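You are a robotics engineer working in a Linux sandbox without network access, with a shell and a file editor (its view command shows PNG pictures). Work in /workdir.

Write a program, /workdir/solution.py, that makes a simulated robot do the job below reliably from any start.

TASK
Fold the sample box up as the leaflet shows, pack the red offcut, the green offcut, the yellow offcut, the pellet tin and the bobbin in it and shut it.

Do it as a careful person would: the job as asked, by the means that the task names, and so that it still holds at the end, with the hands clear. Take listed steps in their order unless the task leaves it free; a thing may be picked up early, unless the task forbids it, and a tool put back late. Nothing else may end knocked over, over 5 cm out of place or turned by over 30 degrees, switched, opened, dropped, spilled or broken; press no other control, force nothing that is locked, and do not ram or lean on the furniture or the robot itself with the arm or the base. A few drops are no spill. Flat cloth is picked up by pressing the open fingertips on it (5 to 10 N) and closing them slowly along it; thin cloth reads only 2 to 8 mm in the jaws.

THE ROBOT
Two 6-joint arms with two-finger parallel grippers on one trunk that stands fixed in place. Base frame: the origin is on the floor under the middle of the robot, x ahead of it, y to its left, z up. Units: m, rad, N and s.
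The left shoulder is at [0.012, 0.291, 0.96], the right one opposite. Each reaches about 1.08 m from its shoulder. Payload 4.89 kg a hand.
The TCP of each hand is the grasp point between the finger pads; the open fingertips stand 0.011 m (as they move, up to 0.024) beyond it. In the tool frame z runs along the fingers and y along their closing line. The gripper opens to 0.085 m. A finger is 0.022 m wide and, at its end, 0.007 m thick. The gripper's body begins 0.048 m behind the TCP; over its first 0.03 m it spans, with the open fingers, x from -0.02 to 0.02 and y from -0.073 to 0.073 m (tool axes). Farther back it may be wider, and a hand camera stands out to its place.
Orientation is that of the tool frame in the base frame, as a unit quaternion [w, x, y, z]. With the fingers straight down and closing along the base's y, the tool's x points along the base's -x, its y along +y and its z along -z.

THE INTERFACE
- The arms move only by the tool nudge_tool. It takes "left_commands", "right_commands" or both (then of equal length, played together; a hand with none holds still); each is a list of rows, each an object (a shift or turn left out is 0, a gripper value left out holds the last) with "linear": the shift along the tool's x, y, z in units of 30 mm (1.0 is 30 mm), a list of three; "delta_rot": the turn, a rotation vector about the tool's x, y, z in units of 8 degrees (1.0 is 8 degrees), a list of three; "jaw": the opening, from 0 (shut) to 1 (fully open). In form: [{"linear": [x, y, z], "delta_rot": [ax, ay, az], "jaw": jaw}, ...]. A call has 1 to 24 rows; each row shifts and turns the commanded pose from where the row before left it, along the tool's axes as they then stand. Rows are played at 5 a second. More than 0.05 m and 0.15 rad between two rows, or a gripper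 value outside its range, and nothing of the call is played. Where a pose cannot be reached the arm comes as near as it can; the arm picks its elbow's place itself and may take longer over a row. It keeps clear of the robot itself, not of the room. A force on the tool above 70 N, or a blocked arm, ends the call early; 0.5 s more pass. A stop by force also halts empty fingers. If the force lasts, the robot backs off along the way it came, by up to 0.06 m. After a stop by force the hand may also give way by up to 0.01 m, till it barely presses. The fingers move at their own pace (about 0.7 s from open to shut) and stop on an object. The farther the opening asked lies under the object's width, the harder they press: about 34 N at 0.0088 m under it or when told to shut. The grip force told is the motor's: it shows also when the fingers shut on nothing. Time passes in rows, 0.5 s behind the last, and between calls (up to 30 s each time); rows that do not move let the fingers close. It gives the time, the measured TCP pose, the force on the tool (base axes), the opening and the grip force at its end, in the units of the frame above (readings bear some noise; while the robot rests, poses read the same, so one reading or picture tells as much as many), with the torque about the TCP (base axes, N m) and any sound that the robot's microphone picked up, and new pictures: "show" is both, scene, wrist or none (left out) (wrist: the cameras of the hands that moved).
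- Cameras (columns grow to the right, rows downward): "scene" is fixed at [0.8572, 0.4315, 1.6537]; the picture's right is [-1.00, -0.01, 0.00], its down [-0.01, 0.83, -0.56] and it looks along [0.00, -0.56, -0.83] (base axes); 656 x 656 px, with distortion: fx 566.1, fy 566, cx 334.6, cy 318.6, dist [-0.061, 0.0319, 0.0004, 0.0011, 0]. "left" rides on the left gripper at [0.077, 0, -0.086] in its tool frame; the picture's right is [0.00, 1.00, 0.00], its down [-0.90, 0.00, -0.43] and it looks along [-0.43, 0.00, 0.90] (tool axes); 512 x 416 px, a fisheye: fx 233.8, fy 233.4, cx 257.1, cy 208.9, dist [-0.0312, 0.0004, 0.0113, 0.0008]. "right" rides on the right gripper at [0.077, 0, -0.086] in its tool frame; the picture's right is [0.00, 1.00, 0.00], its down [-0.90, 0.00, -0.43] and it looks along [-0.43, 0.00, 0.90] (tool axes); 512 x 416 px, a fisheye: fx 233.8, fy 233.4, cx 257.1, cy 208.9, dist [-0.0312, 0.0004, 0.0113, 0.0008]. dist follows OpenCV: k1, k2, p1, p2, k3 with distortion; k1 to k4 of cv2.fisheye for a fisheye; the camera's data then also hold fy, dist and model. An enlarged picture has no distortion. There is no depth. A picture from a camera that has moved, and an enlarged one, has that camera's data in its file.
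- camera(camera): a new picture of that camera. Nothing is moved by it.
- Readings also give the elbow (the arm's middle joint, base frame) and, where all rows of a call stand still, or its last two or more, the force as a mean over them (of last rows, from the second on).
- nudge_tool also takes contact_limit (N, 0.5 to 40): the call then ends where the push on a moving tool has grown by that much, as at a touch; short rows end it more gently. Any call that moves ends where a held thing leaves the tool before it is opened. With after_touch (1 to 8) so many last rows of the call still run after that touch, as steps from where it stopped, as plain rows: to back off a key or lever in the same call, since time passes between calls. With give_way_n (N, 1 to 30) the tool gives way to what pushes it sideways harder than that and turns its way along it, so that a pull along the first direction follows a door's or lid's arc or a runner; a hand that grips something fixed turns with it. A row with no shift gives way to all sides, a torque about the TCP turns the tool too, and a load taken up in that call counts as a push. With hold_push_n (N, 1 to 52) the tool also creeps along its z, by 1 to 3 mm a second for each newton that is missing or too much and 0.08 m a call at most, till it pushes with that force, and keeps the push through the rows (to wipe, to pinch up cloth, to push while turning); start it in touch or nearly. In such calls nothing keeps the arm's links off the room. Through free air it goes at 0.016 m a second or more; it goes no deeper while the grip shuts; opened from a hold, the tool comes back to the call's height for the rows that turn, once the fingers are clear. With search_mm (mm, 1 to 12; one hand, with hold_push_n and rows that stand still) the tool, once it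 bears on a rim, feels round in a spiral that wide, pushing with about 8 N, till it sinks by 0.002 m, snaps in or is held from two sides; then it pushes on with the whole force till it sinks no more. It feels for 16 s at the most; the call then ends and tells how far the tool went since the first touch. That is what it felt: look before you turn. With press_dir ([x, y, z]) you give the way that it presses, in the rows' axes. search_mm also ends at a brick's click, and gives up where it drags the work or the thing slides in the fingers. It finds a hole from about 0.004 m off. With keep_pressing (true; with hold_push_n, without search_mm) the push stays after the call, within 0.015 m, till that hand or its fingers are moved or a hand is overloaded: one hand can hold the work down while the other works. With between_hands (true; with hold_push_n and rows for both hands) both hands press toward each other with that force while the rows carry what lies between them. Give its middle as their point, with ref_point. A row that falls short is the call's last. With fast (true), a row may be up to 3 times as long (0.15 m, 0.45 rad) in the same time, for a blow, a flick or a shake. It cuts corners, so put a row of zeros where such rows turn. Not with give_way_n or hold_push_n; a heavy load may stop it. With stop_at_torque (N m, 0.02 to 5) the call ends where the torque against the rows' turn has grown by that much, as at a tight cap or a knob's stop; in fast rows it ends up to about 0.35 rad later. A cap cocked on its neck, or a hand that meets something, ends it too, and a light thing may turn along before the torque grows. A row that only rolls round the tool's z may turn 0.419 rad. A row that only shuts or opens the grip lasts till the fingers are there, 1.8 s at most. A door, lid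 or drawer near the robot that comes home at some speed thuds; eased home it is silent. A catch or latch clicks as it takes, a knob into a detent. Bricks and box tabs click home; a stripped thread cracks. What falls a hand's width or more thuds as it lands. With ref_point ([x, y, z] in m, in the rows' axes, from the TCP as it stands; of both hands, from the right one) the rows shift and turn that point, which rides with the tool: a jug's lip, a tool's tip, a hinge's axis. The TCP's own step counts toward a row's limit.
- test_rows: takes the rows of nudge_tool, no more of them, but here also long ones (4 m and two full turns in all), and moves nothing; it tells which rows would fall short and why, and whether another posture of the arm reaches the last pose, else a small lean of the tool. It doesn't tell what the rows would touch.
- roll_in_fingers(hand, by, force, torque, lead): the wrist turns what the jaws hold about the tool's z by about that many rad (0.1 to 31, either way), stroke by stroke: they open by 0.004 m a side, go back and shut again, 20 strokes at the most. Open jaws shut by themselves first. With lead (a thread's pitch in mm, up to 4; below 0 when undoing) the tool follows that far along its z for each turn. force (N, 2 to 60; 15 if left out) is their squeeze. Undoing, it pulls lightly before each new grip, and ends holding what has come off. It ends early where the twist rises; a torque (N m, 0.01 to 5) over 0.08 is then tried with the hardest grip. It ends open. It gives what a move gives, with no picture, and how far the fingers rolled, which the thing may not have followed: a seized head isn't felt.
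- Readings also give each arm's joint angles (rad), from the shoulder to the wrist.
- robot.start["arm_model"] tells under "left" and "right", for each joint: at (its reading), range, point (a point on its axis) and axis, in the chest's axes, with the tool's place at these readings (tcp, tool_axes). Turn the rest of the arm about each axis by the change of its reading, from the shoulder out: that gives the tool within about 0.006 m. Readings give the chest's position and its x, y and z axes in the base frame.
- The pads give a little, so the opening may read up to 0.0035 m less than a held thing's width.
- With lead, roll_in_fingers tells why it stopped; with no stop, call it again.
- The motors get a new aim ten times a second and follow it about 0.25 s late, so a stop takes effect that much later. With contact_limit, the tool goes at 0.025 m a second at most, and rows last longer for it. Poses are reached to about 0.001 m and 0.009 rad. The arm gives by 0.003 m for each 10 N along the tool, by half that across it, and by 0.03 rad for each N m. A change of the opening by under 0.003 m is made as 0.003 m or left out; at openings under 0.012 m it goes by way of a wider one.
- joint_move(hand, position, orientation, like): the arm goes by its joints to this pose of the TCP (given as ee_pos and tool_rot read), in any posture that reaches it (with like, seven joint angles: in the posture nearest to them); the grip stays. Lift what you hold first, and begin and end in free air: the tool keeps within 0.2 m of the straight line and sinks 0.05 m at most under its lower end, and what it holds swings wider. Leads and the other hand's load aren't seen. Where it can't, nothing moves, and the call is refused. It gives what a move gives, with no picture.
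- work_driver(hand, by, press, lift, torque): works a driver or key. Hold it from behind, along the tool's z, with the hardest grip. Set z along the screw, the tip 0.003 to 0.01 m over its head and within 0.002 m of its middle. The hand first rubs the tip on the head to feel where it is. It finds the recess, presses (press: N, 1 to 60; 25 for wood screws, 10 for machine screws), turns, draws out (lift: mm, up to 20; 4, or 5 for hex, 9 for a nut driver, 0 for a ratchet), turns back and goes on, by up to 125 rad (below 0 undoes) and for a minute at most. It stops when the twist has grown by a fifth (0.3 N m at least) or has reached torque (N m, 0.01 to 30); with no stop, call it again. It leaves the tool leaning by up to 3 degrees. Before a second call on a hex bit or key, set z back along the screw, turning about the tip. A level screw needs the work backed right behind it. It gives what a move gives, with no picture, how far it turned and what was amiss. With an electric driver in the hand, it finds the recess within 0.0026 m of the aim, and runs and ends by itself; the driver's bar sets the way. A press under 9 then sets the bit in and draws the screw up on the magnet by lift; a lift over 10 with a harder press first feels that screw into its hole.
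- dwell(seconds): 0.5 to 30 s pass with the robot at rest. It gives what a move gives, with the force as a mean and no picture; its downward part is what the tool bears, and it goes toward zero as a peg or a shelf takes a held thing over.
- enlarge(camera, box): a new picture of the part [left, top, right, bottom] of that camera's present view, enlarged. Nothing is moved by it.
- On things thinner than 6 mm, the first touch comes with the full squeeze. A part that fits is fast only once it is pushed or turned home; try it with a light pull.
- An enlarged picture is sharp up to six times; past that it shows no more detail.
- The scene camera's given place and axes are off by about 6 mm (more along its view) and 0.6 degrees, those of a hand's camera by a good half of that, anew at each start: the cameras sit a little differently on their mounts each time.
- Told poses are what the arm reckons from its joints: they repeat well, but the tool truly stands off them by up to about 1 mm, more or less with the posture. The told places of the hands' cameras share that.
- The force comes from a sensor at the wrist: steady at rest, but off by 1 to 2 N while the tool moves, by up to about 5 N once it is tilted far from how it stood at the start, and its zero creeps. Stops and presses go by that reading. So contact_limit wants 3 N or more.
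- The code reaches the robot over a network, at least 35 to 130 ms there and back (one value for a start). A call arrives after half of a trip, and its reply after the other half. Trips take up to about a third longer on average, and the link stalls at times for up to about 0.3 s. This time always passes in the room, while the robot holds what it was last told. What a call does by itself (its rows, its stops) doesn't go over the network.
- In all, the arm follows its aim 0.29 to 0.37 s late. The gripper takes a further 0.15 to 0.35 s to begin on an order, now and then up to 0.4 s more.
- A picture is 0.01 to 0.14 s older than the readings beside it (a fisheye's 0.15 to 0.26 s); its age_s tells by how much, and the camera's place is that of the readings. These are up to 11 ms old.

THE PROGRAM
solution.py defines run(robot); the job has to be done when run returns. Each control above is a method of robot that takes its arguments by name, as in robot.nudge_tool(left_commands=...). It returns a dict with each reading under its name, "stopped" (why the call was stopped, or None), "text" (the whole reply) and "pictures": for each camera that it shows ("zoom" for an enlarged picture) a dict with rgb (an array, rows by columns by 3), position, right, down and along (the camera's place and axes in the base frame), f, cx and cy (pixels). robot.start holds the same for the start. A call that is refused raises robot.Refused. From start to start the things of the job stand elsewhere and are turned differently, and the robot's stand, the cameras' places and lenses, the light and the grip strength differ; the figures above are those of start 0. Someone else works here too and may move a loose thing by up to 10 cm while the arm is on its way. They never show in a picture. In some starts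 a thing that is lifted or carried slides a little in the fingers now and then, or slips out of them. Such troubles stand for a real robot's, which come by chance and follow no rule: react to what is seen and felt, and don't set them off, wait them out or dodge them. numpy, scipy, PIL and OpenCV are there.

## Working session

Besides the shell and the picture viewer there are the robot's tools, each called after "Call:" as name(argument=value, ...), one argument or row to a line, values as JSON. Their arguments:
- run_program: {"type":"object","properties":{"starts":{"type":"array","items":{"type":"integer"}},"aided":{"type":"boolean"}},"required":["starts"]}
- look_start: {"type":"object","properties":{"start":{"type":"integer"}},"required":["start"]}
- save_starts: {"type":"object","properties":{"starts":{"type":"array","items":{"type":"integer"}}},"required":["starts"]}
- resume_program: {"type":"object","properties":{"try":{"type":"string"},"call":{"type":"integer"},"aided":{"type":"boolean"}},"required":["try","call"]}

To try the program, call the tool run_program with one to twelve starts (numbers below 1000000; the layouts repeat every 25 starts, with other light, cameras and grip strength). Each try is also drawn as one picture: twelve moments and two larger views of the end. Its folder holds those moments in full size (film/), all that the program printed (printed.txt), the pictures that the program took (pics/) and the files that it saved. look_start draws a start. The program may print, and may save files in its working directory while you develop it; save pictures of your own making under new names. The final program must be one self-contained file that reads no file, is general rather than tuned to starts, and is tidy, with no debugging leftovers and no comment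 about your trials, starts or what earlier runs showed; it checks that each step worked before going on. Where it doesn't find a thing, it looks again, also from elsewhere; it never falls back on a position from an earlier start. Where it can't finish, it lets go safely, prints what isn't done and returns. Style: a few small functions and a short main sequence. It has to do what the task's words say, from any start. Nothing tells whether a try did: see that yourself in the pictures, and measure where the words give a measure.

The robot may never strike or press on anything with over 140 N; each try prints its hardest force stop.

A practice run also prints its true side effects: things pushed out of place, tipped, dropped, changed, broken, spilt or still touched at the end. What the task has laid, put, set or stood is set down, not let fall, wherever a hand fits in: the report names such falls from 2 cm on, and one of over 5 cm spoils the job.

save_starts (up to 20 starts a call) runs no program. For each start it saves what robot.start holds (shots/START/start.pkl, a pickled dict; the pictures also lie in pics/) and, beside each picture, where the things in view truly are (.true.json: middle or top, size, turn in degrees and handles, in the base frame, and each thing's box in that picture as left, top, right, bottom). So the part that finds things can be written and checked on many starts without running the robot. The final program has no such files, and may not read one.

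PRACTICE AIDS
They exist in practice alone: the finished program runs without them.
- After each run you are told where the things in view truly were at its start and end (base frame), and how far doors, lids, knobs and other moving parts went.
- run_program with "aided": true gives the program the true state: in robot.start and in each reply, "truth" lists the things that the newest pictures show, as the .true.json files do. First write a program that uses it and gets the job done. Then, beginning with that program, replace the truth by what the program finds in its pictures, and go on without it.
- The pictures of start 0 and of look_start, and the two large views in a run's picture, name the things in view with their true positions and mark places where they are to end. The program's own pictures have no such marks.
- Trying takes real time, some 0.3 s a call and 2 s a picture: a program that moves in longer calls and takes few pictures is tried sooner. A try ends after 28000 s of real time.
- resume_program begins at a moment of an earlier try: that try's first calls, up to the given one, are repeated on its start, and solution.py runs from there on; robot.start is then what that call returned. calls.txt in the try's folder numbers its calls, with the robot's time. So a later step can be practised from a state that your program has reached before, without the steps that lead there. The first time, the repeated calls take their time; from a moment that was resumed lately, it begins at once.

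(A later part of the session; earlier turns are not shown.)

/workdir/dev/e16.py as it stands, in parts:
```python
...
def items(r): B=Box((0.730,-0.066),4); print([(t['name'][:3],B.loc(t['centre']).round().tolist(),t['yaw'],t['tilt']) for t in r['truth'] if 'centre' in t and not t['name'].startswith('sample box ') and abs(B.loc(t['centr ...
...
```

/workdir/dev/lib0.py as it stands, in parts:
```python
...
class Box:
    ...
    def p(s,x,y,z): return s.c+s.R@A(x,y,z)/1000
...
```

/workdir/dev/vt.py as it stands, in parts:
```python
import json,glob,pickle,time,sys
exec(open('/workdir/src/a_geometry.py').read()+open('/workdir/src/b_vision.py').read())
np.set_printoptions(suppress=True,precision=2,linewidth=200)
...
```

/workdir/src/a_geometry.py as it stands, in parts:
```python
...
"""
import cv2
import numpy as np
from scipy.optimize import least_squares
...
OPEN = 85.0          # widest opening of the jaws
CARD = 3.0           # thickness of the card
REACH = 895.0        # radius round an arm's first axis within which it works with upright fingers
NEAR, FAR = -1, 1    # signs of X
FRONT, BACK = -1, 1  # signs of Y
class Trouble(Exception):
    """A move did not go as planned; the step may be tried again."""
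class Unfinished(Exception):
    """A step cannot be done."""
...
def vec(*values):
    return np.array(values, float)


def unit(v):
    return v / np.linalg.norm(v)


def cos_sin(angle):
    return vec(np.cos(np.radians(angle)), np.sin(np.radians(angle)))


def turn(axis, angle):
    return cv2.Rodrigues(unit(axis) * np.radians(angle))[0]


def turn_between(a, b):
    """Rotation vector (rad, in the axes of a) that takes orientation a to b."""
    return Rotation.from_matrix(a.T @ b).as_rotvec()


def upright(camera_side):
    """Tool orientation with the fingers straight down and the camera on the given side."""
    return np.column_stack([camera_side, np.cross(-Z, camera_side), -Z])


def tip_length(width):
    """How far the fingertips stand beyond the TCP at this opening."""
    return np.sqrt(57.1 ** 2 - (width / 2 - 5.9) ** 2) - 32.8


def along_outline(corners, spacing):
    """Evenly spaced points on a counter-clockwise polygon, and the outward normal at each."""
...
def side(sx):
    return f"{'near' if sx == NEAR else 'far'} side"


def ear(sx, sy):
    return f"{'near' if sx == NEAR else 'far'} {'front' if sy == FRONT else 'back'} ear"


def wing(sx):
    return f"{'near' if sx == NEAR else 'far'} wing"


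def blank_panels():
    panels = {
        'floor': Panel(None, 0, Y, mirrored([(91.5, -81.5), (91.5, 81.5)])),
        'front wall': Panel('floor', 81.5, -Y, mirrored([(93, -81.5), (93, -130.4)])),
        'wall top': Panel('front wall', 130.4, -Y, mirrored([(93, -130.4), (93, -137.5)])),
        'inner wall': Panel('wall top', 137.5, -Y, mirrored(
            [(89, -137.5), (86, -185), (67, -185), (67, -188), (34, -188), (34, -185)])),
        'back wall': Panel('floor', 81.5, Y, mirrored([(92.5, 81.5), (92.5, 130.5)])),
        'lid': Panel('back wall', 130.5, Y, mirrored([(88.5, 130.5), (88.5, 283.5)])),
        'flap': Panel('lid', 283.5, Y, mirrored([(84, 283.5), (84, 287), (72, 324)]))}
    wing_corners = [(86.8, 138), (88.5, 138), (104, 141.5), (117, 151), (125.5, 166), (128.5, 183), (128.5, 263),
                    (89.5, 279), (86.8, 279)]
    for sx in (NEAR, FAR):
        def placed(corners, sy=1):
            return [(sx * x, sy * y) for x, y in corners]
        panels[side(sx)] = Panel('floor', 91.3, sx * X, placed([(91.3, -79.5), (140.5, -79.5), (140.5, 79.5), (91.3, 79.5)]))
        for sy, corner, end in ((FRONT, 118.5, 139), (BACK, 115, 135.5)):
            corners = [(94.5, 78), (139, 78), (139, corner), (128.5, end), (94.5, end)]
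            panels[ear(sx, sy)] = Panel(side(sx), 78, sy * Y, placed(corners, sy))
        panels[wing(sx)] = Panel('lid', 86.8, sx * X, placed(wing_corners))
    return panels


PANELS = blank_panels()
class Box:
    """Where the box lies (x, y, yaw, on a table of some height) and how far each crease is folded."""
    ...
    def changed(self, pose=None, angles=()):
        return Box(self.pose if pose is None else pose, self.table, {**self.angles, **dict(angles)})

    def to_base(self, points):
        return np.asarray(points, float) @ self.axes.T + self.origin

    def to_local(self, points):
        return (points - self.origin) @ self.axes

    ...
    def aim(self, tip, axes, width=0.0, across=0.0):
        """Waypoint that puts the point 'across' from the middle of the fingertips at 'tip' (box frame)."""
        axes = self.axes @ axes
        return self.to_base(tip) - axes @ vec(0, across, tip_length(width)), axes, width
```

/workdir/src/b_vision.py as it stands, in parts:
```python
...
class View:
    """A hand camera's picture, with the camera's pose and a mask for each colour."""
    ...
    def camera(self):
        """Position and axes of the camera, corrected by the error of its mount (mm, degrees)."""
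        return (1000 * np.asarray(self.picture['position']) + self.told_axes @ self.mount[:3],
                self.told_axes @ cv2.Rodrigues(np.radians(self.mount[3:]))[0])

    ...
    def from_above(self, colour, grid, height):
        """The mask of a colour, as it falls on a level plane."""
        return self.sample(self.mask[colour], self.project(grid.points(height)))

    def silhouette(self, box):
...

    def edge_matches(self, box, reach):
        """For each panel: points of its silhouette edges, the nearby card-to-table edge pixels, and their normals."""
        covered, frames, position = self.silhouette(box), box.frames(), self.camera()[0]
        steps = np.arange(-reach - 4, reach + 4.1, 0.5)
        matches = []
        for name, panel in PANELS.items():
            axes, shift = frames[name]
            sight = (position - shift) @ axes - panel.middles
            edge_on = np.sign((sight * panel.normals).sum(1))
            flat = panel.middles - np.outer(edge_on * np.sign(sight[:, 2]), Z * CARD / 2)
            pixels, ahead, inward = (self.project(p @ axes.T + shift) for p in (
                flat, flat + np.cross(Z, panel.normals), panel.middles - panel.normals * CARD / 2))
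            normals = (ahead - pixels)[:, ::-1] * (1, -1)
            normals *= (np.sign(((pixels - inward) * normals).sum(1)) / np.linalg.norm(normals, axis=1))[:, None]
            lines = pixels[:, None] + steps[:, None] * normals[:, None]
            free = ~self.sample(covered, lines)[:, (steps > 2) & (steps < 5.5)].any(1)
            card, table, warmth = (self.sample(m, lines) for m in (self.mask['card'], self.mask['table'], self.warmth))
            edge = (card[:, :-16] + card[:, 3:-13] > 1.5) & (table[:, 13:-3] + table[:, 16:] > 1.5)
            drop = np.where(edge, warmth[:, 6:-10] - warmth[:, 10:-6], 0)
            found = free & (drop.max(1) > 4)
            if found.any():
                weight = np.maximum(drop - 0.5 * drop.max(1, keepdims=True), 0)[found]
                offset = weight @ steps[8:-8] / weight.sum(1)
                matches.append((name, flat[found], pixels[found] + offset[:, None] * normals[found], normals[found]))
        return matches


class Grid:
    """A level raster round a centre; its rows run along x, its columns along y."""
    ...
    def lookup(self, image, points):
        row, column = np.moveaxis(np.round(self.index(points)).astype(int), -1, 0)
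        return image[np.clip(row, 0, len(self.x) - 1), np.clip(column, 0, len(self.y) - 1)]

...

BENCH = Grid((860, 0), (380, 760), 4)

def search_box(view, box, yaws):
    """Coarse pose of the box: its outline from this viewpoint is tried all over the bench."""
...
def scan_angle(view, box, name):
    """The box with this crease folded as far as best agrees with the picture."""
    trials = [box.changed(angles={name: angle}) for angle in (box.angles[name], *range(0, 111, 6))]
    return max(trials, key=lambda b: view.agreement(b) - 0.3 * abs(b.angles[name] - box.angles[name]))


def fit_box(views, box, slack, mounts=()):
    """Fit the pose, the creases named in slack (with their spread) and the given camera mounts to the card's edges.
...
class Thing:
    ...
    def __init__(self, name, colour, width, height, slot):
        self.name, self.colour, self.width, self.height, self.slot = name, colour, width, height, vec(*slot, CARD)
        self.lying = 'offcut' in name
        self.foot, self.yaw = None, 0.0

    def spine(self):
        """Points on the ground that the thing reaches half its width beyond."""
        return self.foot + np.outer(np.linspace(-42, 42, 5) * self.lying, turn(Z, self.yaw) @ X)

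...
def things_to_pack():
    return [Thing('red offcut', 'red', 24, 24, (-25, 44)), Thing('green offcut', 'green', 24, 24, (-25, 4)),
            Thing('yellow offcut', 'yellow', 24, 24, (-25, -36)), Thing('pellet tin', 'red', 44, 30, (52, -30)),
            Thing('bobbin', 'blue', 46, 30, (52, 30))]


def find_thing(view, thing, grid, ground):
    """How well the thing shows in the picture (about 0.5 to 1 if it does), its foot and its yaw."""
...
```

View /workdir/pics/sheet.png

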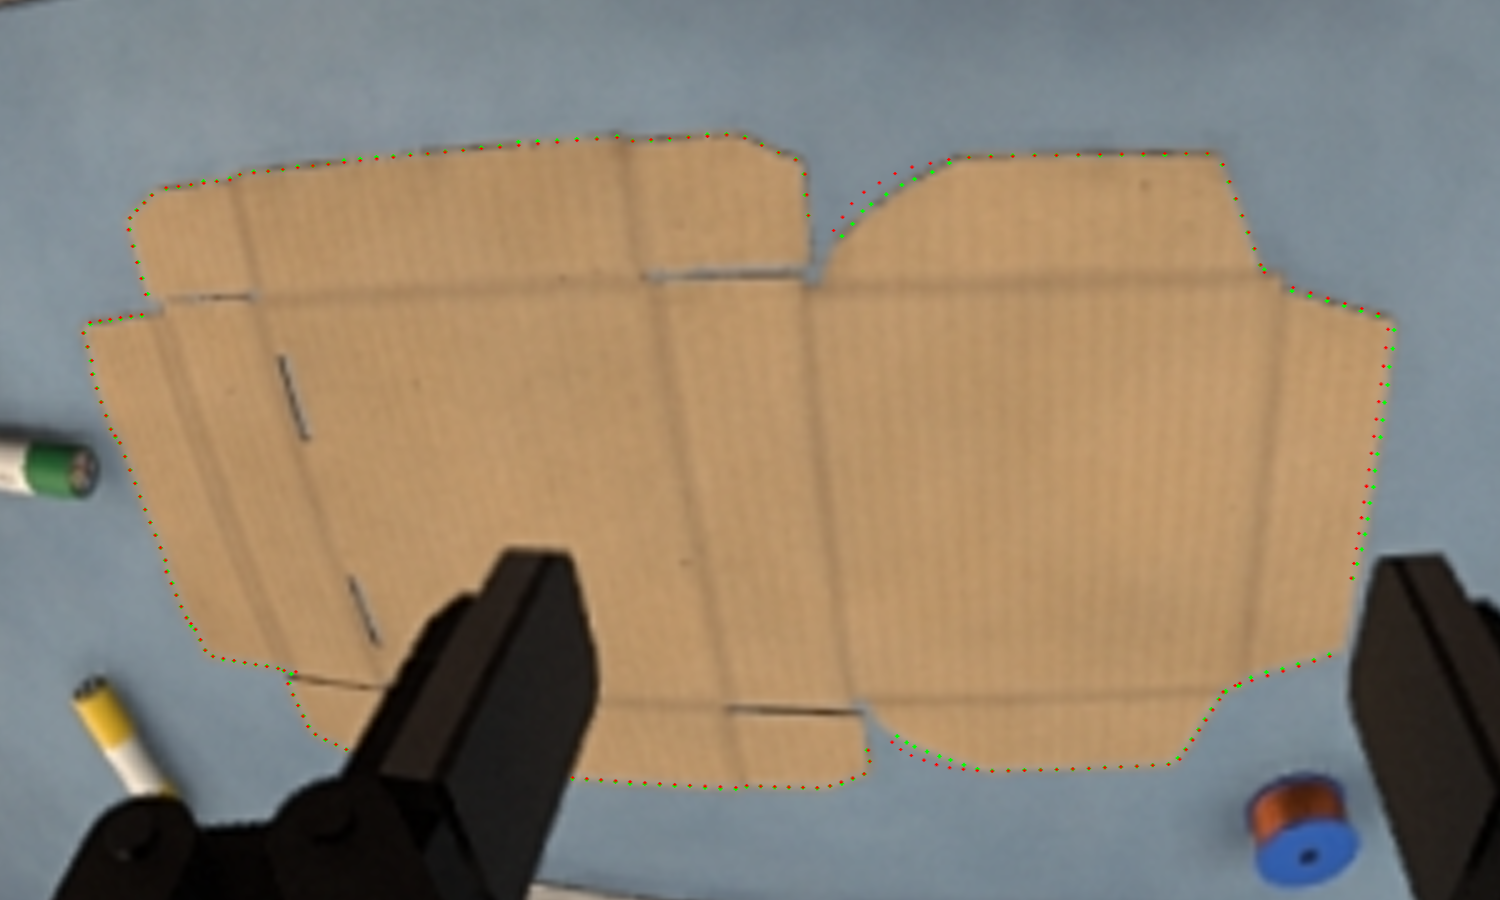

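```bash
cd /workdir && cat > src/c_hand.py <<'E'
# ---------------------------------------------------------------- moving

class Arm:
    """Kinematics of one arm, to tell beforehand whether a pose can be reached."""

    def __init__(self, start, name):
        model, joints = start['arm_model'][name], [0, 1, 3, 4, 5, 6]
        chest, chest_axes = np.array(start['chest position']), np.array(start['chest axes'])
        self.limits = np.array(model['range'])[joints] - np.array(model['at'])[joints, None] + (0.12, -0.12)
        self.points = 1000 * (np.array(model['point'])[joints] @ chest_axes + chest)
        self.axes = np.array(model['axis'])[joints] @ chest_axes
        self.tcp = read_pose(start, name)

    def reaches(self, position, axes):
        angles = np.zeros(6)
        for _ in range(40):
            fold, shift, points, spins = np.eye(3), np.zeros(3), [], []
            for angle, point, axis in zip(angles, self.points, self.axes):
                points.append(fold @ point + shift)
                spins.append(fold @ axis)
                joint = cv2.Rodrigues(axis * angle)[0]
                fold, shift = fold @ joint, shift + fold @ (point - joint @ point)
            tcp = fold @ self.tcp[0] + shift
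            miss = np.r_[position - tcp, 300 * cv2.Rodrigues(axes @ (fold @ self.tcp[1]).T)[0].ravel()]
            if np.linalg.norm(miss) < 0.5:
                return True
            jacobian = np.vstack([np.cross(spins, tcp - np.array(points)).T, 300 * np.array(spins).T])
            change = jacobian.T @ np.linalg.solve(jacobian @ jacobian.T + 200 * np.eye(6), miss)
            angles = np.clip(angles + change * min(1, 0.4 / abs(change).max()), *self.limits.T)
        return False

    def radius(self, points):
        return np.linalg.norm((points - self.points[0])[..., :2], axis=-1)


def read_pose(reply, name):
    w, x, y, z = reply[f'{name}_tool_rot']
    return 1000 * np.array(reply[f'{name}_ee_pos']), Rotation.from_quat([x, y, z, w]).as_matrix()


def wrist_yaw(axes):
    """How far the hand is turned from having its camera toward the robot."""
    return np.degrees(np.arctan2(-axes[1, 0], -axes[0, 0]))


class Hand:
    """One hand. A waypoint is (TCP position, tool axes, opening); 'end' is the end of the box that it works at."""

    def __init__(self, robot, name, end):
        self.robot, self.name, self.end = robot, name, end
        self.reply, self.arm = robot.start, Arm(robot.start, name)
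        self.aim = (*self.pose(), OPEN)
        self.mount, self.tint, self.last_view = np.zeros(6), None, None
        self.pinning, self.load, self.clicks = None, None, 0

    def pose(self):
        return read_pose(self.reply, self.name)

    def opening(self):
        return 1000 * self.reply[f'{self.name}_grip_width']

    def force(self):
        return np.array(self.reply[f'{self.name}_ft_force'])

    def tip(self):
        position, axes = self.pose()
        return position + axes[:, 2] * tip_length(self.opening())

    def sync(self):
        self.aim = (*self.pose(), self.aim[2])

    def rows(self, way, step):
        """The way cut into rows, each with the waypoint that it leads to and that waypoint's place in the way."""
        position, axes, _ = self.aim
        for index, (goal, goal_axes, width) in enumerate(way):
            swing = turn_between(axes, goal_axes)
            count = max(1, int(np.ceil(max(np.linalg.norm(goal - position) / step, np.linalg.norm(swing) / 0.14) - 1e-6)))
            shift = (goal - position) / count
            for _ in range(count):
                row = {'linear': (shift @ axes / 30).tolist(), 'delta_rot': (np.degrees(swing) / count / 8).tolist(),
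                       'jaw': float(np.clip(width / OPEN, 0, 1))}
                position, axes = position + shift, axes @ cv2.Rodrigues(swing / count)[0]
                yield row, (position, axes, width), index

    def move(self, *way, step=40, **options):
        """Follow the waypoints at 'step' mm a row. Returns whether a contact_limit ended the move."""
        plan, self.last_view, self.pinning = list(self.rows(way, step)), None, None
        for first in range(0, len(plan), 24):
            part = plan[first:first + 24]
            self.reply = self.robot.nudge_tool(**{f'{self.name}_commands': [p[0] for p in part]}, **options)
            self.clicks += sum(line.count('click') for line in self.reply['text'].splitlines() if 'heard' in line)
            self.aim, stopped = part[-1][1], self.reply['stopped']
            if stopped:
                row = re.search(r'row (\d+)', stopped)
                _, self.aim, index = part[min(int(row[1]), len(part)) - 1 if row else -1]
                self.sync()
                if 'contact_limit' in options and 'changed by' in stopped:
                    return True
                if 'left the tool' in stopped and self.load is None:
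                    return self.move(*way[index:], step=step, **options)
                raise Trouble(f'{self.name} hand {stopped}')
            if 'short by' in self.reply['text'] and np.linalg.norm(self.pose()[0] - self.aim[0]) > 4:
                self.sync()
                raise Trouble(f'the {self.name} hand cannot reach its goal')
        return False

    def descend(self, goal, limit=8):
        """Go gently to a waypoint where nothing should be in the way."""
        if self.move(goal, step=5, contact_limit=limit):
            raise Trouble(f'the {self.name} hand met something on its way down')

    def grip(self, width):
        self.move(*[(*self.aim[:2], width)] * 2)

    def press(self, force):
        """Press straight down, and go on pressing until this hand is moved again."""
        self.move(*[self.aim] * 3, hold_push_n=force, keep_pressing=True, press_dir=(-Z @ self.aim[1]).tolist())
        self.sync()

    def rise(self, by):
        self.move((self.aim[0] + by * Z, *self.aim[1:]), step=25)
        self.sync()

    def travel(self, goal, height):
        """Go through free air, across at this height or above, and come to rest at the goal."""
        position, axes, width = self.aim
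        if np.linalg.norm(goal[0] - position) < 1 and np.linalg.norm(turn_between(axes, goal[1])) < 0.01:
            return self.grip(goal[2]) if goal[2] != width else None
        start, end = (vec(*p[:2], max(p[2], height)) for p in (position, goal[0]))
        way = [(start, axes, width)] if start[2] > position[2] else []
        yaws = wrist_yaw(axes), wrist_yaw(goal[1])
        if abs(yaws[0] - yaws[1]) > 120:
            way.append(((start + end) / 2, turn(Z, np.mean(yaws)) @ upright(-X), goal[2]))
        if end[2] > goal[0][2]:
            way.append((end, *goal[1:]))
        self.move(*way, goal, goal)
        miss = self.pose()[0] - goal[0]
        if np.linalg.norm(miss) > 2.5 or np.linalg.norm(turn_between(self.pose()[1], goal[1])) > 0.025:
            self.sync()
            self.move(goal, goal)
            if np.linalg.norm(self.pose()[0] - goal[0]) > 6:
                self.sync()
                raise Trouble(f'the {self.name} hand does not get to its goal')

    def view(self, table):
        if self.last_view is None:
            self.last_view = View(self.robot.camera(camera=self.name)['pictures'][self.name], self.mount, self.tint, table)
        return self.last_view


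E
cat > src/d_job.py <<'E'
# ---------------------------------------------------------------- the workplace

PLAN = Grid((0, 70), (500, 560), 4)


def distance_outside_blank():
    """For each place round the flat blank (box frame), its distance from the room that folding needs."""
    inside = np.zeros((len(PLAN.x), len(PLAN.y)), np.uint8)
    wrist_room = along_outline(vec((-100, 280, 0), (-65, 280, 0), (-65, 375, 0), (-100, 375, 0)), 50)[0]
    for outline in [panel.rim for panel in PANELS.values()] + [wrist_room]:
        cv2.fillPoly(inside, [np.round(PLAN.index(outline)[:, ::-1]).astype(np.int32)], 1)
    return cv2.distanceTransform(1 - inside, cv2.DIST_L2, 5) * PLAN.cell


OUTSIDE = distance_outside_blank()


def gap_to(box, points):
    return PLAN.lookup(OUTSIDE, box.to_local(points))


class Job:
    """The two hands, and what is known of the box, the things and the table."""

    def __init__(self, robot):
        self.left, self.right = Hand(robot, 'left', BACK), Hand(robot, 'right', FRONT)
        self.hands = self.left, self.right
        self.box, self.things = Box((780, 0, 0), 740), things_to_pack()
        self.firm = {'floor'}   # creases that can no longer move
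        self.edge = None        # x of the table's near edge
        self.free = None        # for each cell of BENCH, the distance to anything that is not bare table

    def other(self, hand):
        return self.right if hand is self.left else self.left

    def go(self, hand, goal):
        """Travel to a waypoint, high enough to clear the things and the parts of the box along the way."""
        rim, a, b = self.box.rim(), hand.aim[0][:2], goal[0][:2]
        along = np.clip((rim[:, :2] - a) @ (b - a) / max((b - a) @ (b - a), 1), 0, 1)
        close = np.linalg.norm(rim[:, :2] - a - np.outer(along, b - a), axis=1) < 105
        hand.travel(goal, max([self.box.table + 30, *rim[close, 2]]) + 42)

    def release(self, hand):
        if hand.pinning is not None:
            hand.rise(90)

    def stand_aside(self, hand):
        self.release(hand)
        if self.box.to_local(hand.aim[0])[1] * hand.end < 290:
            self.go(hand, self.box.aim((-60, 310 * hand.end, 200), upright(hand.end * Y), OPEN))

    def recognise(self, view, creases=(), yaws=range(-40, 41, 4)):
        """Update the box from a picture; 'creases' may have been folded since. Returns whether it was seen well."""
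        for lost in (False, True):
            box = search_box(view, self.box, self.box.pose[2] + np.array(yaws)) if lost else self.box
            for name in creases:
                box = scan_angle(view, box, name)
            slack = {name: 5 for name, angle in box.angles.items() if (angle or name in creases) and name not in self.firm}
            box, count, share = fit_box([view], box, slack)
            if count >= 35 and share > 0.55 and view.misfit(box) < 0.03:
                self.box = box.changed(angles={name: 0.0 for name in creases if box.angles[name] < 5})
                return True
        return False

    def look(self, hand, *creases, y=None):
        """Measure the box with this hand's camera, from elsewhere if it does not show well."""
        y = 70 * hand.end if y is None else y
        for x, z in ((-10, 160), (-60, 230), (-120, 320)):
            self.go(hand, self.box.aim((x, y, z), upright(hand.end * Y), OPEN))
            if self.recognise(hand.view(self.box.table), creases):
                return
        raise Trouble('the box is not seen well')

    def survey_views(self):
        """Pictures of the whole bench, from one pair of viewpoints after another."""
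        for x, y, lean in ((680, 270, 10), (740, 380, 20), (620, 170, 0)):
            for hand in self.hands:
                self.release(hand)
                self.go(hand, (vec(x, y * hand.end, 1090), turn(Y, -lean) @ upright(-X), OPEN))
            yield [hand.view(self.box.table) for hand in self.hands]

    def survey(self, wanted):
        """Find the wanted things and the bare table."""
        missing, bare = list(wanted), 0
        for views in self.survey_views():
            bare = np.maximum(bare, np.max([view.from_above('table', BENCH, self.box.table) for view in views], axis=0))
            for thing in list(missing):
                score, foot, yaw = max((find_thing(view, thing, BENCH, self.box.table) for view in views), key=lambda f: f[0])
                if score > SEEN:
                    thing.foot, thing.yaw = foot, yaw
                    missing.remove(thing)
            if not missing:
                bare = cv2.medianBlur((bare > 0.5).astype(np.uint8), 3)
                self.edge = BENCH.x[np.argmax(bare.mean(1) > 0.25)]
                self.free = cv2.distanceTransform(bare, cv2.DIST_L2, 5) * BENCH.cell
                return
        raise Unfinished(f'the {missing[0].name} is not found')

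    def find_blank(self):
        for views in self.survey_views():
            if any(self.recognise(view, yaws=range(-180, 180, 5)) for view in views):
                for hand, view in zip(self.hands, views):
                    hand.tint = view.tint
                return
        raise Unfinished('the box is not found')

    def feel_table(self):
        """Take the table's height from a touch on the floor of the blank."""
        hand = min(self.hands, key=lambda h: h.arm.radius(self.box.origin))
        self.go(hand, self.box.aim((-40, 20 * hand.end, 120), upright(-X), OPEN))
        self.recognise(hand.view(self.box.table))
        self.go(hand, self.box.aim((-40, 20 * hand.end, 25), upright(-X)))
        if not hand.move(self.box.aim((-40, 20 * hand.end, -25), upright(-X)), step=4, contact_limit=6):
            raise Trouble('the table is not felt')
        self.box = Box(self.box.pose, hand.tip()[2] - CARD, self.box.angles)
        hand.rise(60)

    def calibrate(self):
        """Find how each camera sits on its hand, from pictures of the flat blank taken from three sides."""
        views, centre = [], np.minimum(self.box.to_base((0, 50, 0))[:2], (730, np.inf))
        for hand in sorted(self.hands, key=lambda h: h.aim[0][2]):
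            self.stand_aside(self.other(hand))
            for camera_side, height in ((-hand.end * Y, 130), (-X, 250), (hand.end * Y, 170)):
                self.go(hand, (vec(*centre, self.box.table + height), upright(camera_side), OPEN))
                views.append(hand.view(self.box.table))
        box, count, share = fit_box(views, self.box, {}, [hand.mount for hand in self.hands])
        if count < 300 or share < 0.8 or max(view.misfit(box) for view in views) > 0.02:
            for hand in self.hands:
                hand.mount[:] = 0
            self.find_blank()
            raise Trouble('the pictures of the blank do not agree')
        self.box = box

    def stretch(self, box, hand):
        """How far past easy reach the folding goes if this hand raises the sides."""
        spots = [(hand, 123, 25 * hand.end), (self.right, 89, -42), (self.left, 89, 42), (self.left, 111, 240)]
        return max(h.arm.radius(box.to_base((x, y, 0))) for h, x, y in spots) - REACH

    def side_hand(self):
        return min(self.hands, key=lambda hand: self.stretch(self.box, hand))

    def loose_things(self):
        return [thing for thing in self.things if not thing.packed]

    def in_the_way(self, goal):
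        """The things that the blank would brush on its way to this pose, or that would hinder the folding there."""
        path = [(self.box.changed(self.box.pose + (goal.pose - self.box.pose) * t), gap)
                for t, gap in ((0.25, 3), (0.5, 6), (0.75, 10), (1, 26))]
        return [thing for thing in self.loose_things()
                if any(gap_to(box, thing.spine()).min() < thing.width / 2 + gap for box, gap in path)]

    def awkwardness(self, box):
        """Zero for a pose within easy reach, square to the robot and well on the table."""
        overhang = self.edge - box.to_base([(-92, -82, 0), (-92, 283, 0)])[:, 0].min()
        return (8 * max(min(self.stretch(box, hand) for hand in self.hands), 0) + 3 * max(overhang + 10, 0)
                + 10 * max(abs(box.pose[2]) - 10, 0))

    def work_pose(self):
        poses = [self.box.changed(pose) for pose in product(range(690, 790, 10), range(-130, 131, 10), range(-10, 11, 5))]
        return min(poses + [self.box], key=lambda box: self.awkwardness(box) + 100 * len(self.in_the_way(box))
                   + 0.2 * np.linalg.norm((box.pose - self.box.pose) * (1, 1, 3))
                   + 0.5 * min(self.stretch(box, hand) for hand in self.hands))

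    def slide(self, goal):
        """Press on the floor of the box with the open fingertips and draw it to the goal."""
        hand = min(self.hands, key=lambda h: h.arm.radius(self.box.origin) + h.arm.radius(goal.origin))
        self.stand_aside(self.other(hand))
        for _ in range(4):
            self.look(hand, y=-10 * hand.end)
            if np.linalg.norm((goal.pose - self.box.pose) * (1, 1, 2)) < 7:
                return

            def tips(box, z):
                return box.aim((-15, 15, z), upright(-X), OPEN)
            self.go(hand, tips(self.box, 14))
            if not hand.move(tips(self.box, -5), step=3, contact_limit=4) or self.box.to_local(hand.tip())[2] > 7:
                raise Trouble('the floor of the box is not felt where it should be')
            z = self.box.to_local(hand.tip())[2] - 2.5
            hand.move(*[tips(self.box.changed(self.box.pose + (goal.pose - self.box.pose) * t), z)
                        for t in (0, 0.25, 0.5, 0.75, 1, 1)], step=10)
            hand.move(tips(goal, 60))
            self.box = goal
        raise Trouble('the box does not slide')

    def pin(self, hand, y, force, axes=None):
        """Hold the box down with this hand's shut fingers at (0, y), the hand leaning out of the other's way."""
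        if hand.pinning == y and np.linalg.norm(self.box.to_local(hand.tip()) - (0, y, 3)) < 15:
            return
        self.stand_aside(self.other(hand))
        self.release(hand)
        self.look(hand)
        axes = turn(X, -35 * hand.end) @ upright(-X) if axes is None else axes
        self.go(hand, self.box.aim((0, y, 55), axes))
        hand.descend(self.box.aim((0, y, 14), axes))
        hand.press(force)
        hand.pinning = y
        if abs(self.box.to_local(hand.tip())[2] - 7) > 6:
            raise Trouble('the box is not pinned')

    def recover(self):
        """Take both hands off the work: the working one first, then the one that holds the box down."""
        for hand in sorted(self.hands, key=lambda h: h.pinning is not None):
            hand.sync()
            if hand.load is not None:
                put_back(self, hand)
            if hand.aim[2] < 12 and hand.opening() > 2:
                hand.grip(hand.opening() + 14)
            height = self.box.to_local(hand.tip())[2]
            if height < 120:
                hand.rise(130 - height)


def attempt(job, what, action, *arguments, tries=3):
    """Do one step; after trouble, clear the hands and begin it again from what is then seen."""
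    for _ in range(tries):
        try:
            return action(job, *arguments)
        except Trouble as trouble:
            print(f'{what}: {trouble}')
            job.recover()
    raise Unfinished(f'{what} did not succeed')


def get_ready(job):
    job.find_blank()
    job.survey(job.things)
    job.feel_table()
    job.calibrate()


def make_room(job):
    """Bring the blank to where both hands can work on it, and put aside what lies in the way."""
    goal = job.work_pose()
    for thing in job.in_the_way(goal):
        put_aside(job, thing, goal)
    job.slide(goal)


E
cat > src/e_fold.py <<'E'
# ---------------------------------------------------------------- folding

class Crease:
    """Waypoints for folding a panel with one open finger: d is the distance out from the crease, z the height."""

    def __init__(self, box, name, along, camera_side, width=OPEN):
        self.box, self.out, self.width, self.level = box, PANELS[name].out, width, upright(camera_side)
        self.foot = PANELS[name].hinge * (1, 1, 0) + along * abs(PANELS[name].axis)
        self.outer = np.sign(self.level[:, 1] @ self.out)

    def at(self, d, z, lean=4, width=None, finger=1):
        """The tip of the outer finger (or, with finger=-1, the inner one) at (d, z); the hand leans outward."""
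        width = self.width if width is None else width
        axes = turn(np.cross(Z, self.out), lean) @ self.level
        return self.box.aim(self.foot + d * self.out + z * Z, axes, width, finger * self.outer * width / 2)

    def arc(self, radius, angle, lean=4, centre=0):
        d, z = radius * cos_sin(angle)
        return self.at(centre + d, CARD / 2 + z, lean)


def pry(job, hand, crease, length, centre=0):
    """Press a fingertip against the edge of a flat panel and carry it up, so that it stays ajar."""
    job.go(hand, crease.at(centre + length + 8, 40))
    hand.descend(crease.at(centre + length + 8, 7))
    hand.move(*[crease.at(centre + length + d, -2.5) for d in (8, 1, -7)],
              *[crease.arc(length - 7, angle, centre=centre) for angle in range(0, 51, 5)], step=5)
    hand.move(crease.arc(length, 42, centre=centre), crease.arc(length + 6, 30, centre=centre),
              crease.at(centre + length + 6, 3), step=10)


def fold(job, hand, name, least, action, y=None):
    """Fold one panel, unless it stands already, and see that it has stayed up by at least so much."""
    job.look(hand, name, y=y)
    if job.box.angles[name] < least:
        job.box = job.box.changed(angles=action(job.box.angles[name] < 14))
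        job.look(hand, name, y=y)
    if job.box.angles[name] < least:
        raise Trouble(f'the {name} stands at only {job.box.angles[name]:.0f} degrees')


def raise_side(job, hand, sx):
    """Card springs back, so the side is bent in as far as it goes."""
    def action(flat):
        crease = Crease(job.box, side(sx), 25 * hand.end, hand.end * Y)
        if flat:
            pry(job, hand, crease, 49.2)
        else:
            job.go(hand, crease.at(58, 60))
            hand.descend(crease.at(56, 4))
        hand.move(*[crease.at(*p) for p in ((45, 4), (41, 9), (34, 14), (19, 22), (4, 29), (-10, 33))],
                  crease.arc(37, 115), step=12)
        hand.move(*[crease.arc(37, angle) for angle in range(118, 156, 3)], contact_limit=5)
        hand.move(*[(hand.aim[0] - 3 * Z - 3 * job.box.axes @ crease.out, *hand.aim[1:])] * 20)
        hand.move(crease.at(-5, 33), crease.at(22, 33), crease.at(22, 75), step=12)
        return {side(sx): 79}

    job.pin(job.other(hand), -38 * hand.end, 40)
    fold(job, hand, side(sx), 66, action)


def turn_ear(job, hand, sx):
    """Sweep an ear round with one finger, then pinch it toward its side wall so that it stays square."""
    def finger(x, y, width, z=28):
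        return job.box.aim((sx * (x + width / 2), hand.end * y, z), upright(hand.end * Y), width)

    def action(_):
        job.go(hand, finger(128, 116, 0, 62))
        hand.descend(finger(128, 116, 0))
        hand.move(*[finger(*p) for p in ((103, 116, 0), (85, 117, 0), (76, 116, 15), (69, 114, 30), (62, 111, 45),
                                         (55, 104, 60), (52, 88, 60), (52, 70, 60), (56, 55, 48), (65, 45, 32))], step=8)
        pinch = [(69, 42, 23.5)] if hand.end == FRONT else [(76, 42, 18), (86, 42, 7), (89, 42, 0)]
        hand.move(*[finger(*p) for p in pinch + pinch[-1:] * 10], step=8)
        caught = hand.end == FRONT or hand.opening() > 6
        hand.move(*[finger(58, 42, 50)] * 3, finger(58, 42, 50, 80), step=20)
        return {ear(sx, hand.end): (88 if hand.end == FRONT else 97) * caught}

    job.pin(job.other(hand), -38 * hand.end, 40)
    fold(job, hand, ear(sx, hand.end), 50, action)


def raise_front_wall(job):
    """Pry up the far end of the front strip, get a finger under it and bend the wall upright."""
    hand = job.right

    def action(_):
        crease = Crease(job.box, 'front wall', 0, -X)
        pry(job, hand, crease, 55, centre=48.5)
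        hand.move(crease.arc(51, 1.5, centre=48.5),
                  *[crease.arc(48 - a / 8, a - 2, 4 + a / 6, centre=48.5) for a in range(8, 65, 8)],
                  crease.at(54, 30, 18), crease.at(58, 18, 32), crease.at(56, 6, 40), step=8)
        hand.move(crease.at(50, 6, 40), *[crease.arc(49, a, 40) for a in range(10, 51, 8)],
                  *[crease.arc(*p, 40) for p in ((47, 60), (43, 70), (38, 80))], *[crease.at(1, 30, 40)] * 14, step=6)
        hand.move(crease.at(30, 30, 30), crease.at(70, 45, 10), crease.at(75, 110, 0), step=15)
        return {'front wall': 44, 'wall top': 20, 'inner wall': 3}

    job.pin(job.left, 50, 40)
    fold(job, hand, 'front wall', 30, action, y=-110)


def square_sides(job):
    """Rock both sides upright by pressing their back ears down to the floor with the left fingertips."""
    def on_ear(sx, angle, lift):
        out, up = vec(40.5, -50) @ cos_sin(angle), vec(50, 40.5) @ cos_sin(angle)
        return vec(sx * (91.3 + out), 78, CARD / 2 + up + lift)

    def tips(near, far):
        across = unit(far - near)
        return job.box.aim((near + far) / 2, np.column_stack([Y, across, np.cross(Y, across)]),
                           min(OPEN, np.linalg.norm(far - near) - 13))

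    def near_only(angle, lift):
        return tips(on_ear(NEAR, angle, lift), on_ear(NEAR, angle, lift) + on_ear(FAR, 73, 9) - on_ear(NEAR, 91, 0))

    hand, near_down = job.left, on_ear(NEAR, 91, -3)
    job.stand_aside(job.right)
    job.release(hand)
    job.look(hand)
    job.go(hand, near_only(73, 25))
    hand.move(near_only(73, 8), *[near_only(angle, -3) for angle in range(73, 92, 3)],
              *[tips(near_down, on_ear(FAR, 73, lift)) for lift in (3, 0)],
              *[tips(near_down, on_ear(FAR, angle, -3)) for angle in range(73, 92, 2)], step=5)
    hand.press(9)
    hand.pinning = 78
    job.box = job.box.changed(angles={side(NEAR): 91, side(FAR): 91})
    job.look(job.right, side(NEAR), side(FAR), y=-130)
    if min(job.box.angles[side(sx)] for sx in (NEAR, FAR)) < 85:
        raise Trouble('the sides do not stand upright')


def pinch_front_wall(job):
    """Squeeze the foot of the inner wall against the front wall, which brings its tabs over their slots."""
    hand = job.right
    hand.move(*[job.box.aim((0, -78, 4), upright(-X), 0)] * 4)
    width = hand.opening()
    hand.grip(18)
    hand.move(job.box.aim((0, -78, 62), upright(-X), 18), step=12)
    return 7 < width < 13


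def roll_front_wall(job):
    """Roll the inner wall over the ears with one finger while the other backs the front wall."""
    hand = job.right
    square_sides(job)
    crease = Crease(job.box, 'front wall', 0, -X)

    def inner(d, z, lean, width=None):
        return crease.at(d, z, lean, width or (2.5 - d) / cos_sin(lean)[0], finger=-1)

    job.go(hand, inner(85, 110, 20, 60))
    hand.move(inner(80, 72, 35, 60))
    hand.move(*[inner(d, z, 35, 60) for d, z in ((57, 66), (38, 73), (20, 77), (0, 76))], inner(-18, 69, 35, 55),
              inner(-30, 61, 33, 48), inner(-36, 52, 30), inner(-36, 43, 26), inner(-33, 35, 22), step=6)
    hand.move(*[inner(*p) for p in ((-35, 29, 17), (-33, 21, 11), (-29, 13, 5), (-27, 7, 0), (-27, 4, -2), (-22, 4, -1.5),
                                    (-18, 4, -1), (-14, 4, -0.5), (-11, 4, 0))], step=5)
    if not pinch_front_wall(job):
        raise Trouble('the inner wall has not rolled in')
    job.box = job.box.changed(angles={'front wall': 90, 'wall top': 75, 'inner wall': 104})


def latch_front_wall(job):
    """Press the top of the rolled wall until its tabs click into the slots."""
    hand = job.right
    job.stand_aside(job.left)
    for x in (0, -45, 45):
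        job.go(hand, job.box.aim((x, -76, 64), upright(-X)))
        hand.move(job.box.aim((x, -76, 28), upright(-X)), step=3, contact_limit=28)
        hand.move(job.box.aim((x, -76, 80), upright(-X)))
        if hand.clicks:
            latched = {'front wall': 89.5, 'wall top': 94.5, 'inner wall': 84.7, side(NEAR): 90.8, side(FAR): 90.8,
                       ear(NEAR, FRONT): 90, ear(FAR, FRONT): 90}
            job.box = job.box.changed(angles=latched)
            job.firm.update(latched)
            return job.look(hand)
    job.look(hand)
    job.go(hand, job.box.aim((0, -74, 64), upright(-X), 34))
    hand.descend(job.box.aim((0, -74, 8), upright(-X), 34))
    pinch_front_wall(job)
    raise Trouble('the tabs have not clicked')


def crease_lid(job, name):
    """Bend a wing flat, so that it stays square, or the flap less far, so that it will press on the front wall."""
    hand, is_flap = job.left, name == 'flap'
    way = [(41, 3), (36, 7), (30, 11), (17, 18), (4, 25)]
    way += [(-6, 27)] if is_flap else [(-10, 28), (-20, 23), (-26, 16), (-29, 8), (-30, 2)]

    def action(flat):
        place = (0, -X) if is_flap else (243, Y)
        if flat:
            pry(job, hand, Crease(job.box, name, *place), 41.7)
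        crease = Crease(job.box, name, *place, width=45)
        job.go(hand, crease.at(52, 45))
        hand.descend(crease.at(50, 6))
        hand.move(crease.at(50, 3), *[crease.at(*p) for p in way + way[-1:] * 14], step=8)
        hand.move(*[crease.at(*p) for p in ([(22, 30), (22, 80)] if is_flap else [(-26, 16), (-12, 28), (10, 32), (10, 80)])],
                  step=12)
        return {name: 58 if is_flap else 98}

    job.pin(job.right, 175, 40)
    fold(job, hand, name, 48 if is_flap else 88, action, y=290)


def raise_back_wall(job):
    """Take the lid by its near wing and swing it up with the back wall; it then stays ajar."""
    hand = job.left

    def on_wing(angle, width=0, back=0):
        swing, axes = turn(X, angle), turn(Y, 6) @ turn(X, -45) @ upright(Y)
        tip = PANELS['back wall'].hinge + swing @ (vec(-83.3, 144, 17) - back * axes[:, 2])
        return (*job.box.aim(tip, swing @ axes)[:2], width)

    job.pin(job.right, -25, 20, turn(X, 25) @ upright(-Y))
    job.look(hand, 'back wall', y=200)
    angle = job.box.angles['back wall']
    job.go(hand, on_wing(angle, 30, 60))
    hand.descend(on_wing(angle, 30))
    hand.grip(0)
    if not 1.5 < hand.opening() < 6:
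        raise Trouble('the wing is not in the fingers')
    hand.move(*[on_wing(a) for a in [*np.arange(angle, 90, 5), *[90] * 10, *range(85, 44, -5)]])
    hand.grip(30)
    hand.move(on_wing(45, 30, 60), step=20)
    job.box = job.box.changed(angles={'back wall': 35})
    job.look(hand, 'back wall', y=130)
    if job.box.angles['back wall'] < 22:
        raise Trouble('the back wall has not stayed up')


def fold_box(job):
    first = job.side_hand()
    for sx in (NEAR, FAR):
        attempt(job, f'raising the {side(sx)}', raise_side, first, sx)
    for hand, sx in product((first, job.other(first)), (FAR, NEAR)):
        attempt(job, f'turning in the {ear(sx, hand.end)}', turn_ear, hand, sx)
    attempt(job, 'raising the front wall', raise_front_wall)
    attempt(job, 'rolling in the front wall', roll_front_wall)
    attempt(job, 'latching the front wall', latch_front_wall)
    for name in (wing(NEAR), wing(FAR), 'flap'):
        attempt(job, f'folding the {name}', crease_lid, name)
    attempt(job, 'raising the back wall', raise_back_wall)


E
python3 - <<'E'
s=open('/workdir/src/a_geometry.py').read()
s=s.replace("import cv2\n","import re\nfrom itertools import product\n\nimport cv2\n")
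s=s.replace("(104, 141.5), (117, 151), (125.5, 166), (128.5, 183)","(102, 143), (114, 154), (123, 168), (128.5, 183)")
open('/workdir/src/a_geometry.py','w').write(s)
s=open('/workdir/src/b_vision.py').read()
s=s.replace('''    def edge_matches(''','''    def misfit(self, box):
        """Table seen well inside the box's silhouette and card seen well outside it, per card seen inside."""
        covered = self.silhouette(box)
        inside, near, around = (change(covered, np.ones((size, size))) for change, size in (
            (cv2.erode, 5), (cv2.dilate, 5), (cv2.dilate, 41)))
        card = self.mask['card']
        return ((self.mask['table'] * inside).sum() + (card * (around - near)).sum()) / ((card * covered).sum() + 1)

    def edge_matches(''')
s=s.replace("self.foot, self.yaw = None, 0.0","self.foot, self.yaw, self.packed = None, 0.0, False")
s=s.replace("BENCH = Grid(","SEEN = 0.5   # the score from which a thing counts as seen\nBENCH = Grid(")
s=s.replace("(-25, 44)","(-25, 42)").replace("(-25, 4))","(-25, 3))").replace("(52, -30)","(52, -31)").replace("(52, 30)","(52, 32)")
open('/workdir/src/b_vision.py','w').write(s)
E
```

```text
(no output)
```

```bash
cd /workdir; ls; ls src dev runs | head -150; wc -l src/*
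```

```text
dev
pics
runs
shots
solution.py
src
start0
dev:
e1.py
e10.py
e11.py
e12.py
e13.py
e14.py
e15.py
e16.py
e17.py
e18.py
e2.py
e3.py
e4.py
e5.py
e6.py
e7.py
e8.py
e9.py
ik.py
lib0.py
sheet.py
vt.py

runs:
002_start0
003_start8
004_start6
005_start1
006_start1
007_start1
008_start1
009_start1
010_start1
011_start1
012_start1
013_start1
014_start1
015_start1
016_start1
017_start6
018_start6
019_start6
020_start6
021_start6
022_start6
023_start6
024_start6
025_start6
026_start6
027_start6
028_start6
029_start6
030_start6
031_start6
032_start6
033_start6
034_start6
035_start6
036_start6
037_start6
038_start6
039_start6
040_start6
041_start6
042_start6
043_start6
044_start6
045_start6
046_start6
047_start6
048_start6
049_start6
050_start6
051_start6
052_start6
053_start6
054_start6

src:
a_geometry.py
b_vision.py
c_hand.py
d_job.py
e_fold.py
  166 src/a_geometry.py
  247 src/b_vision.py
  150 src/c_hand.py
  238 src/d_job.py
  243 src/e_fold.py
 1044 total
```

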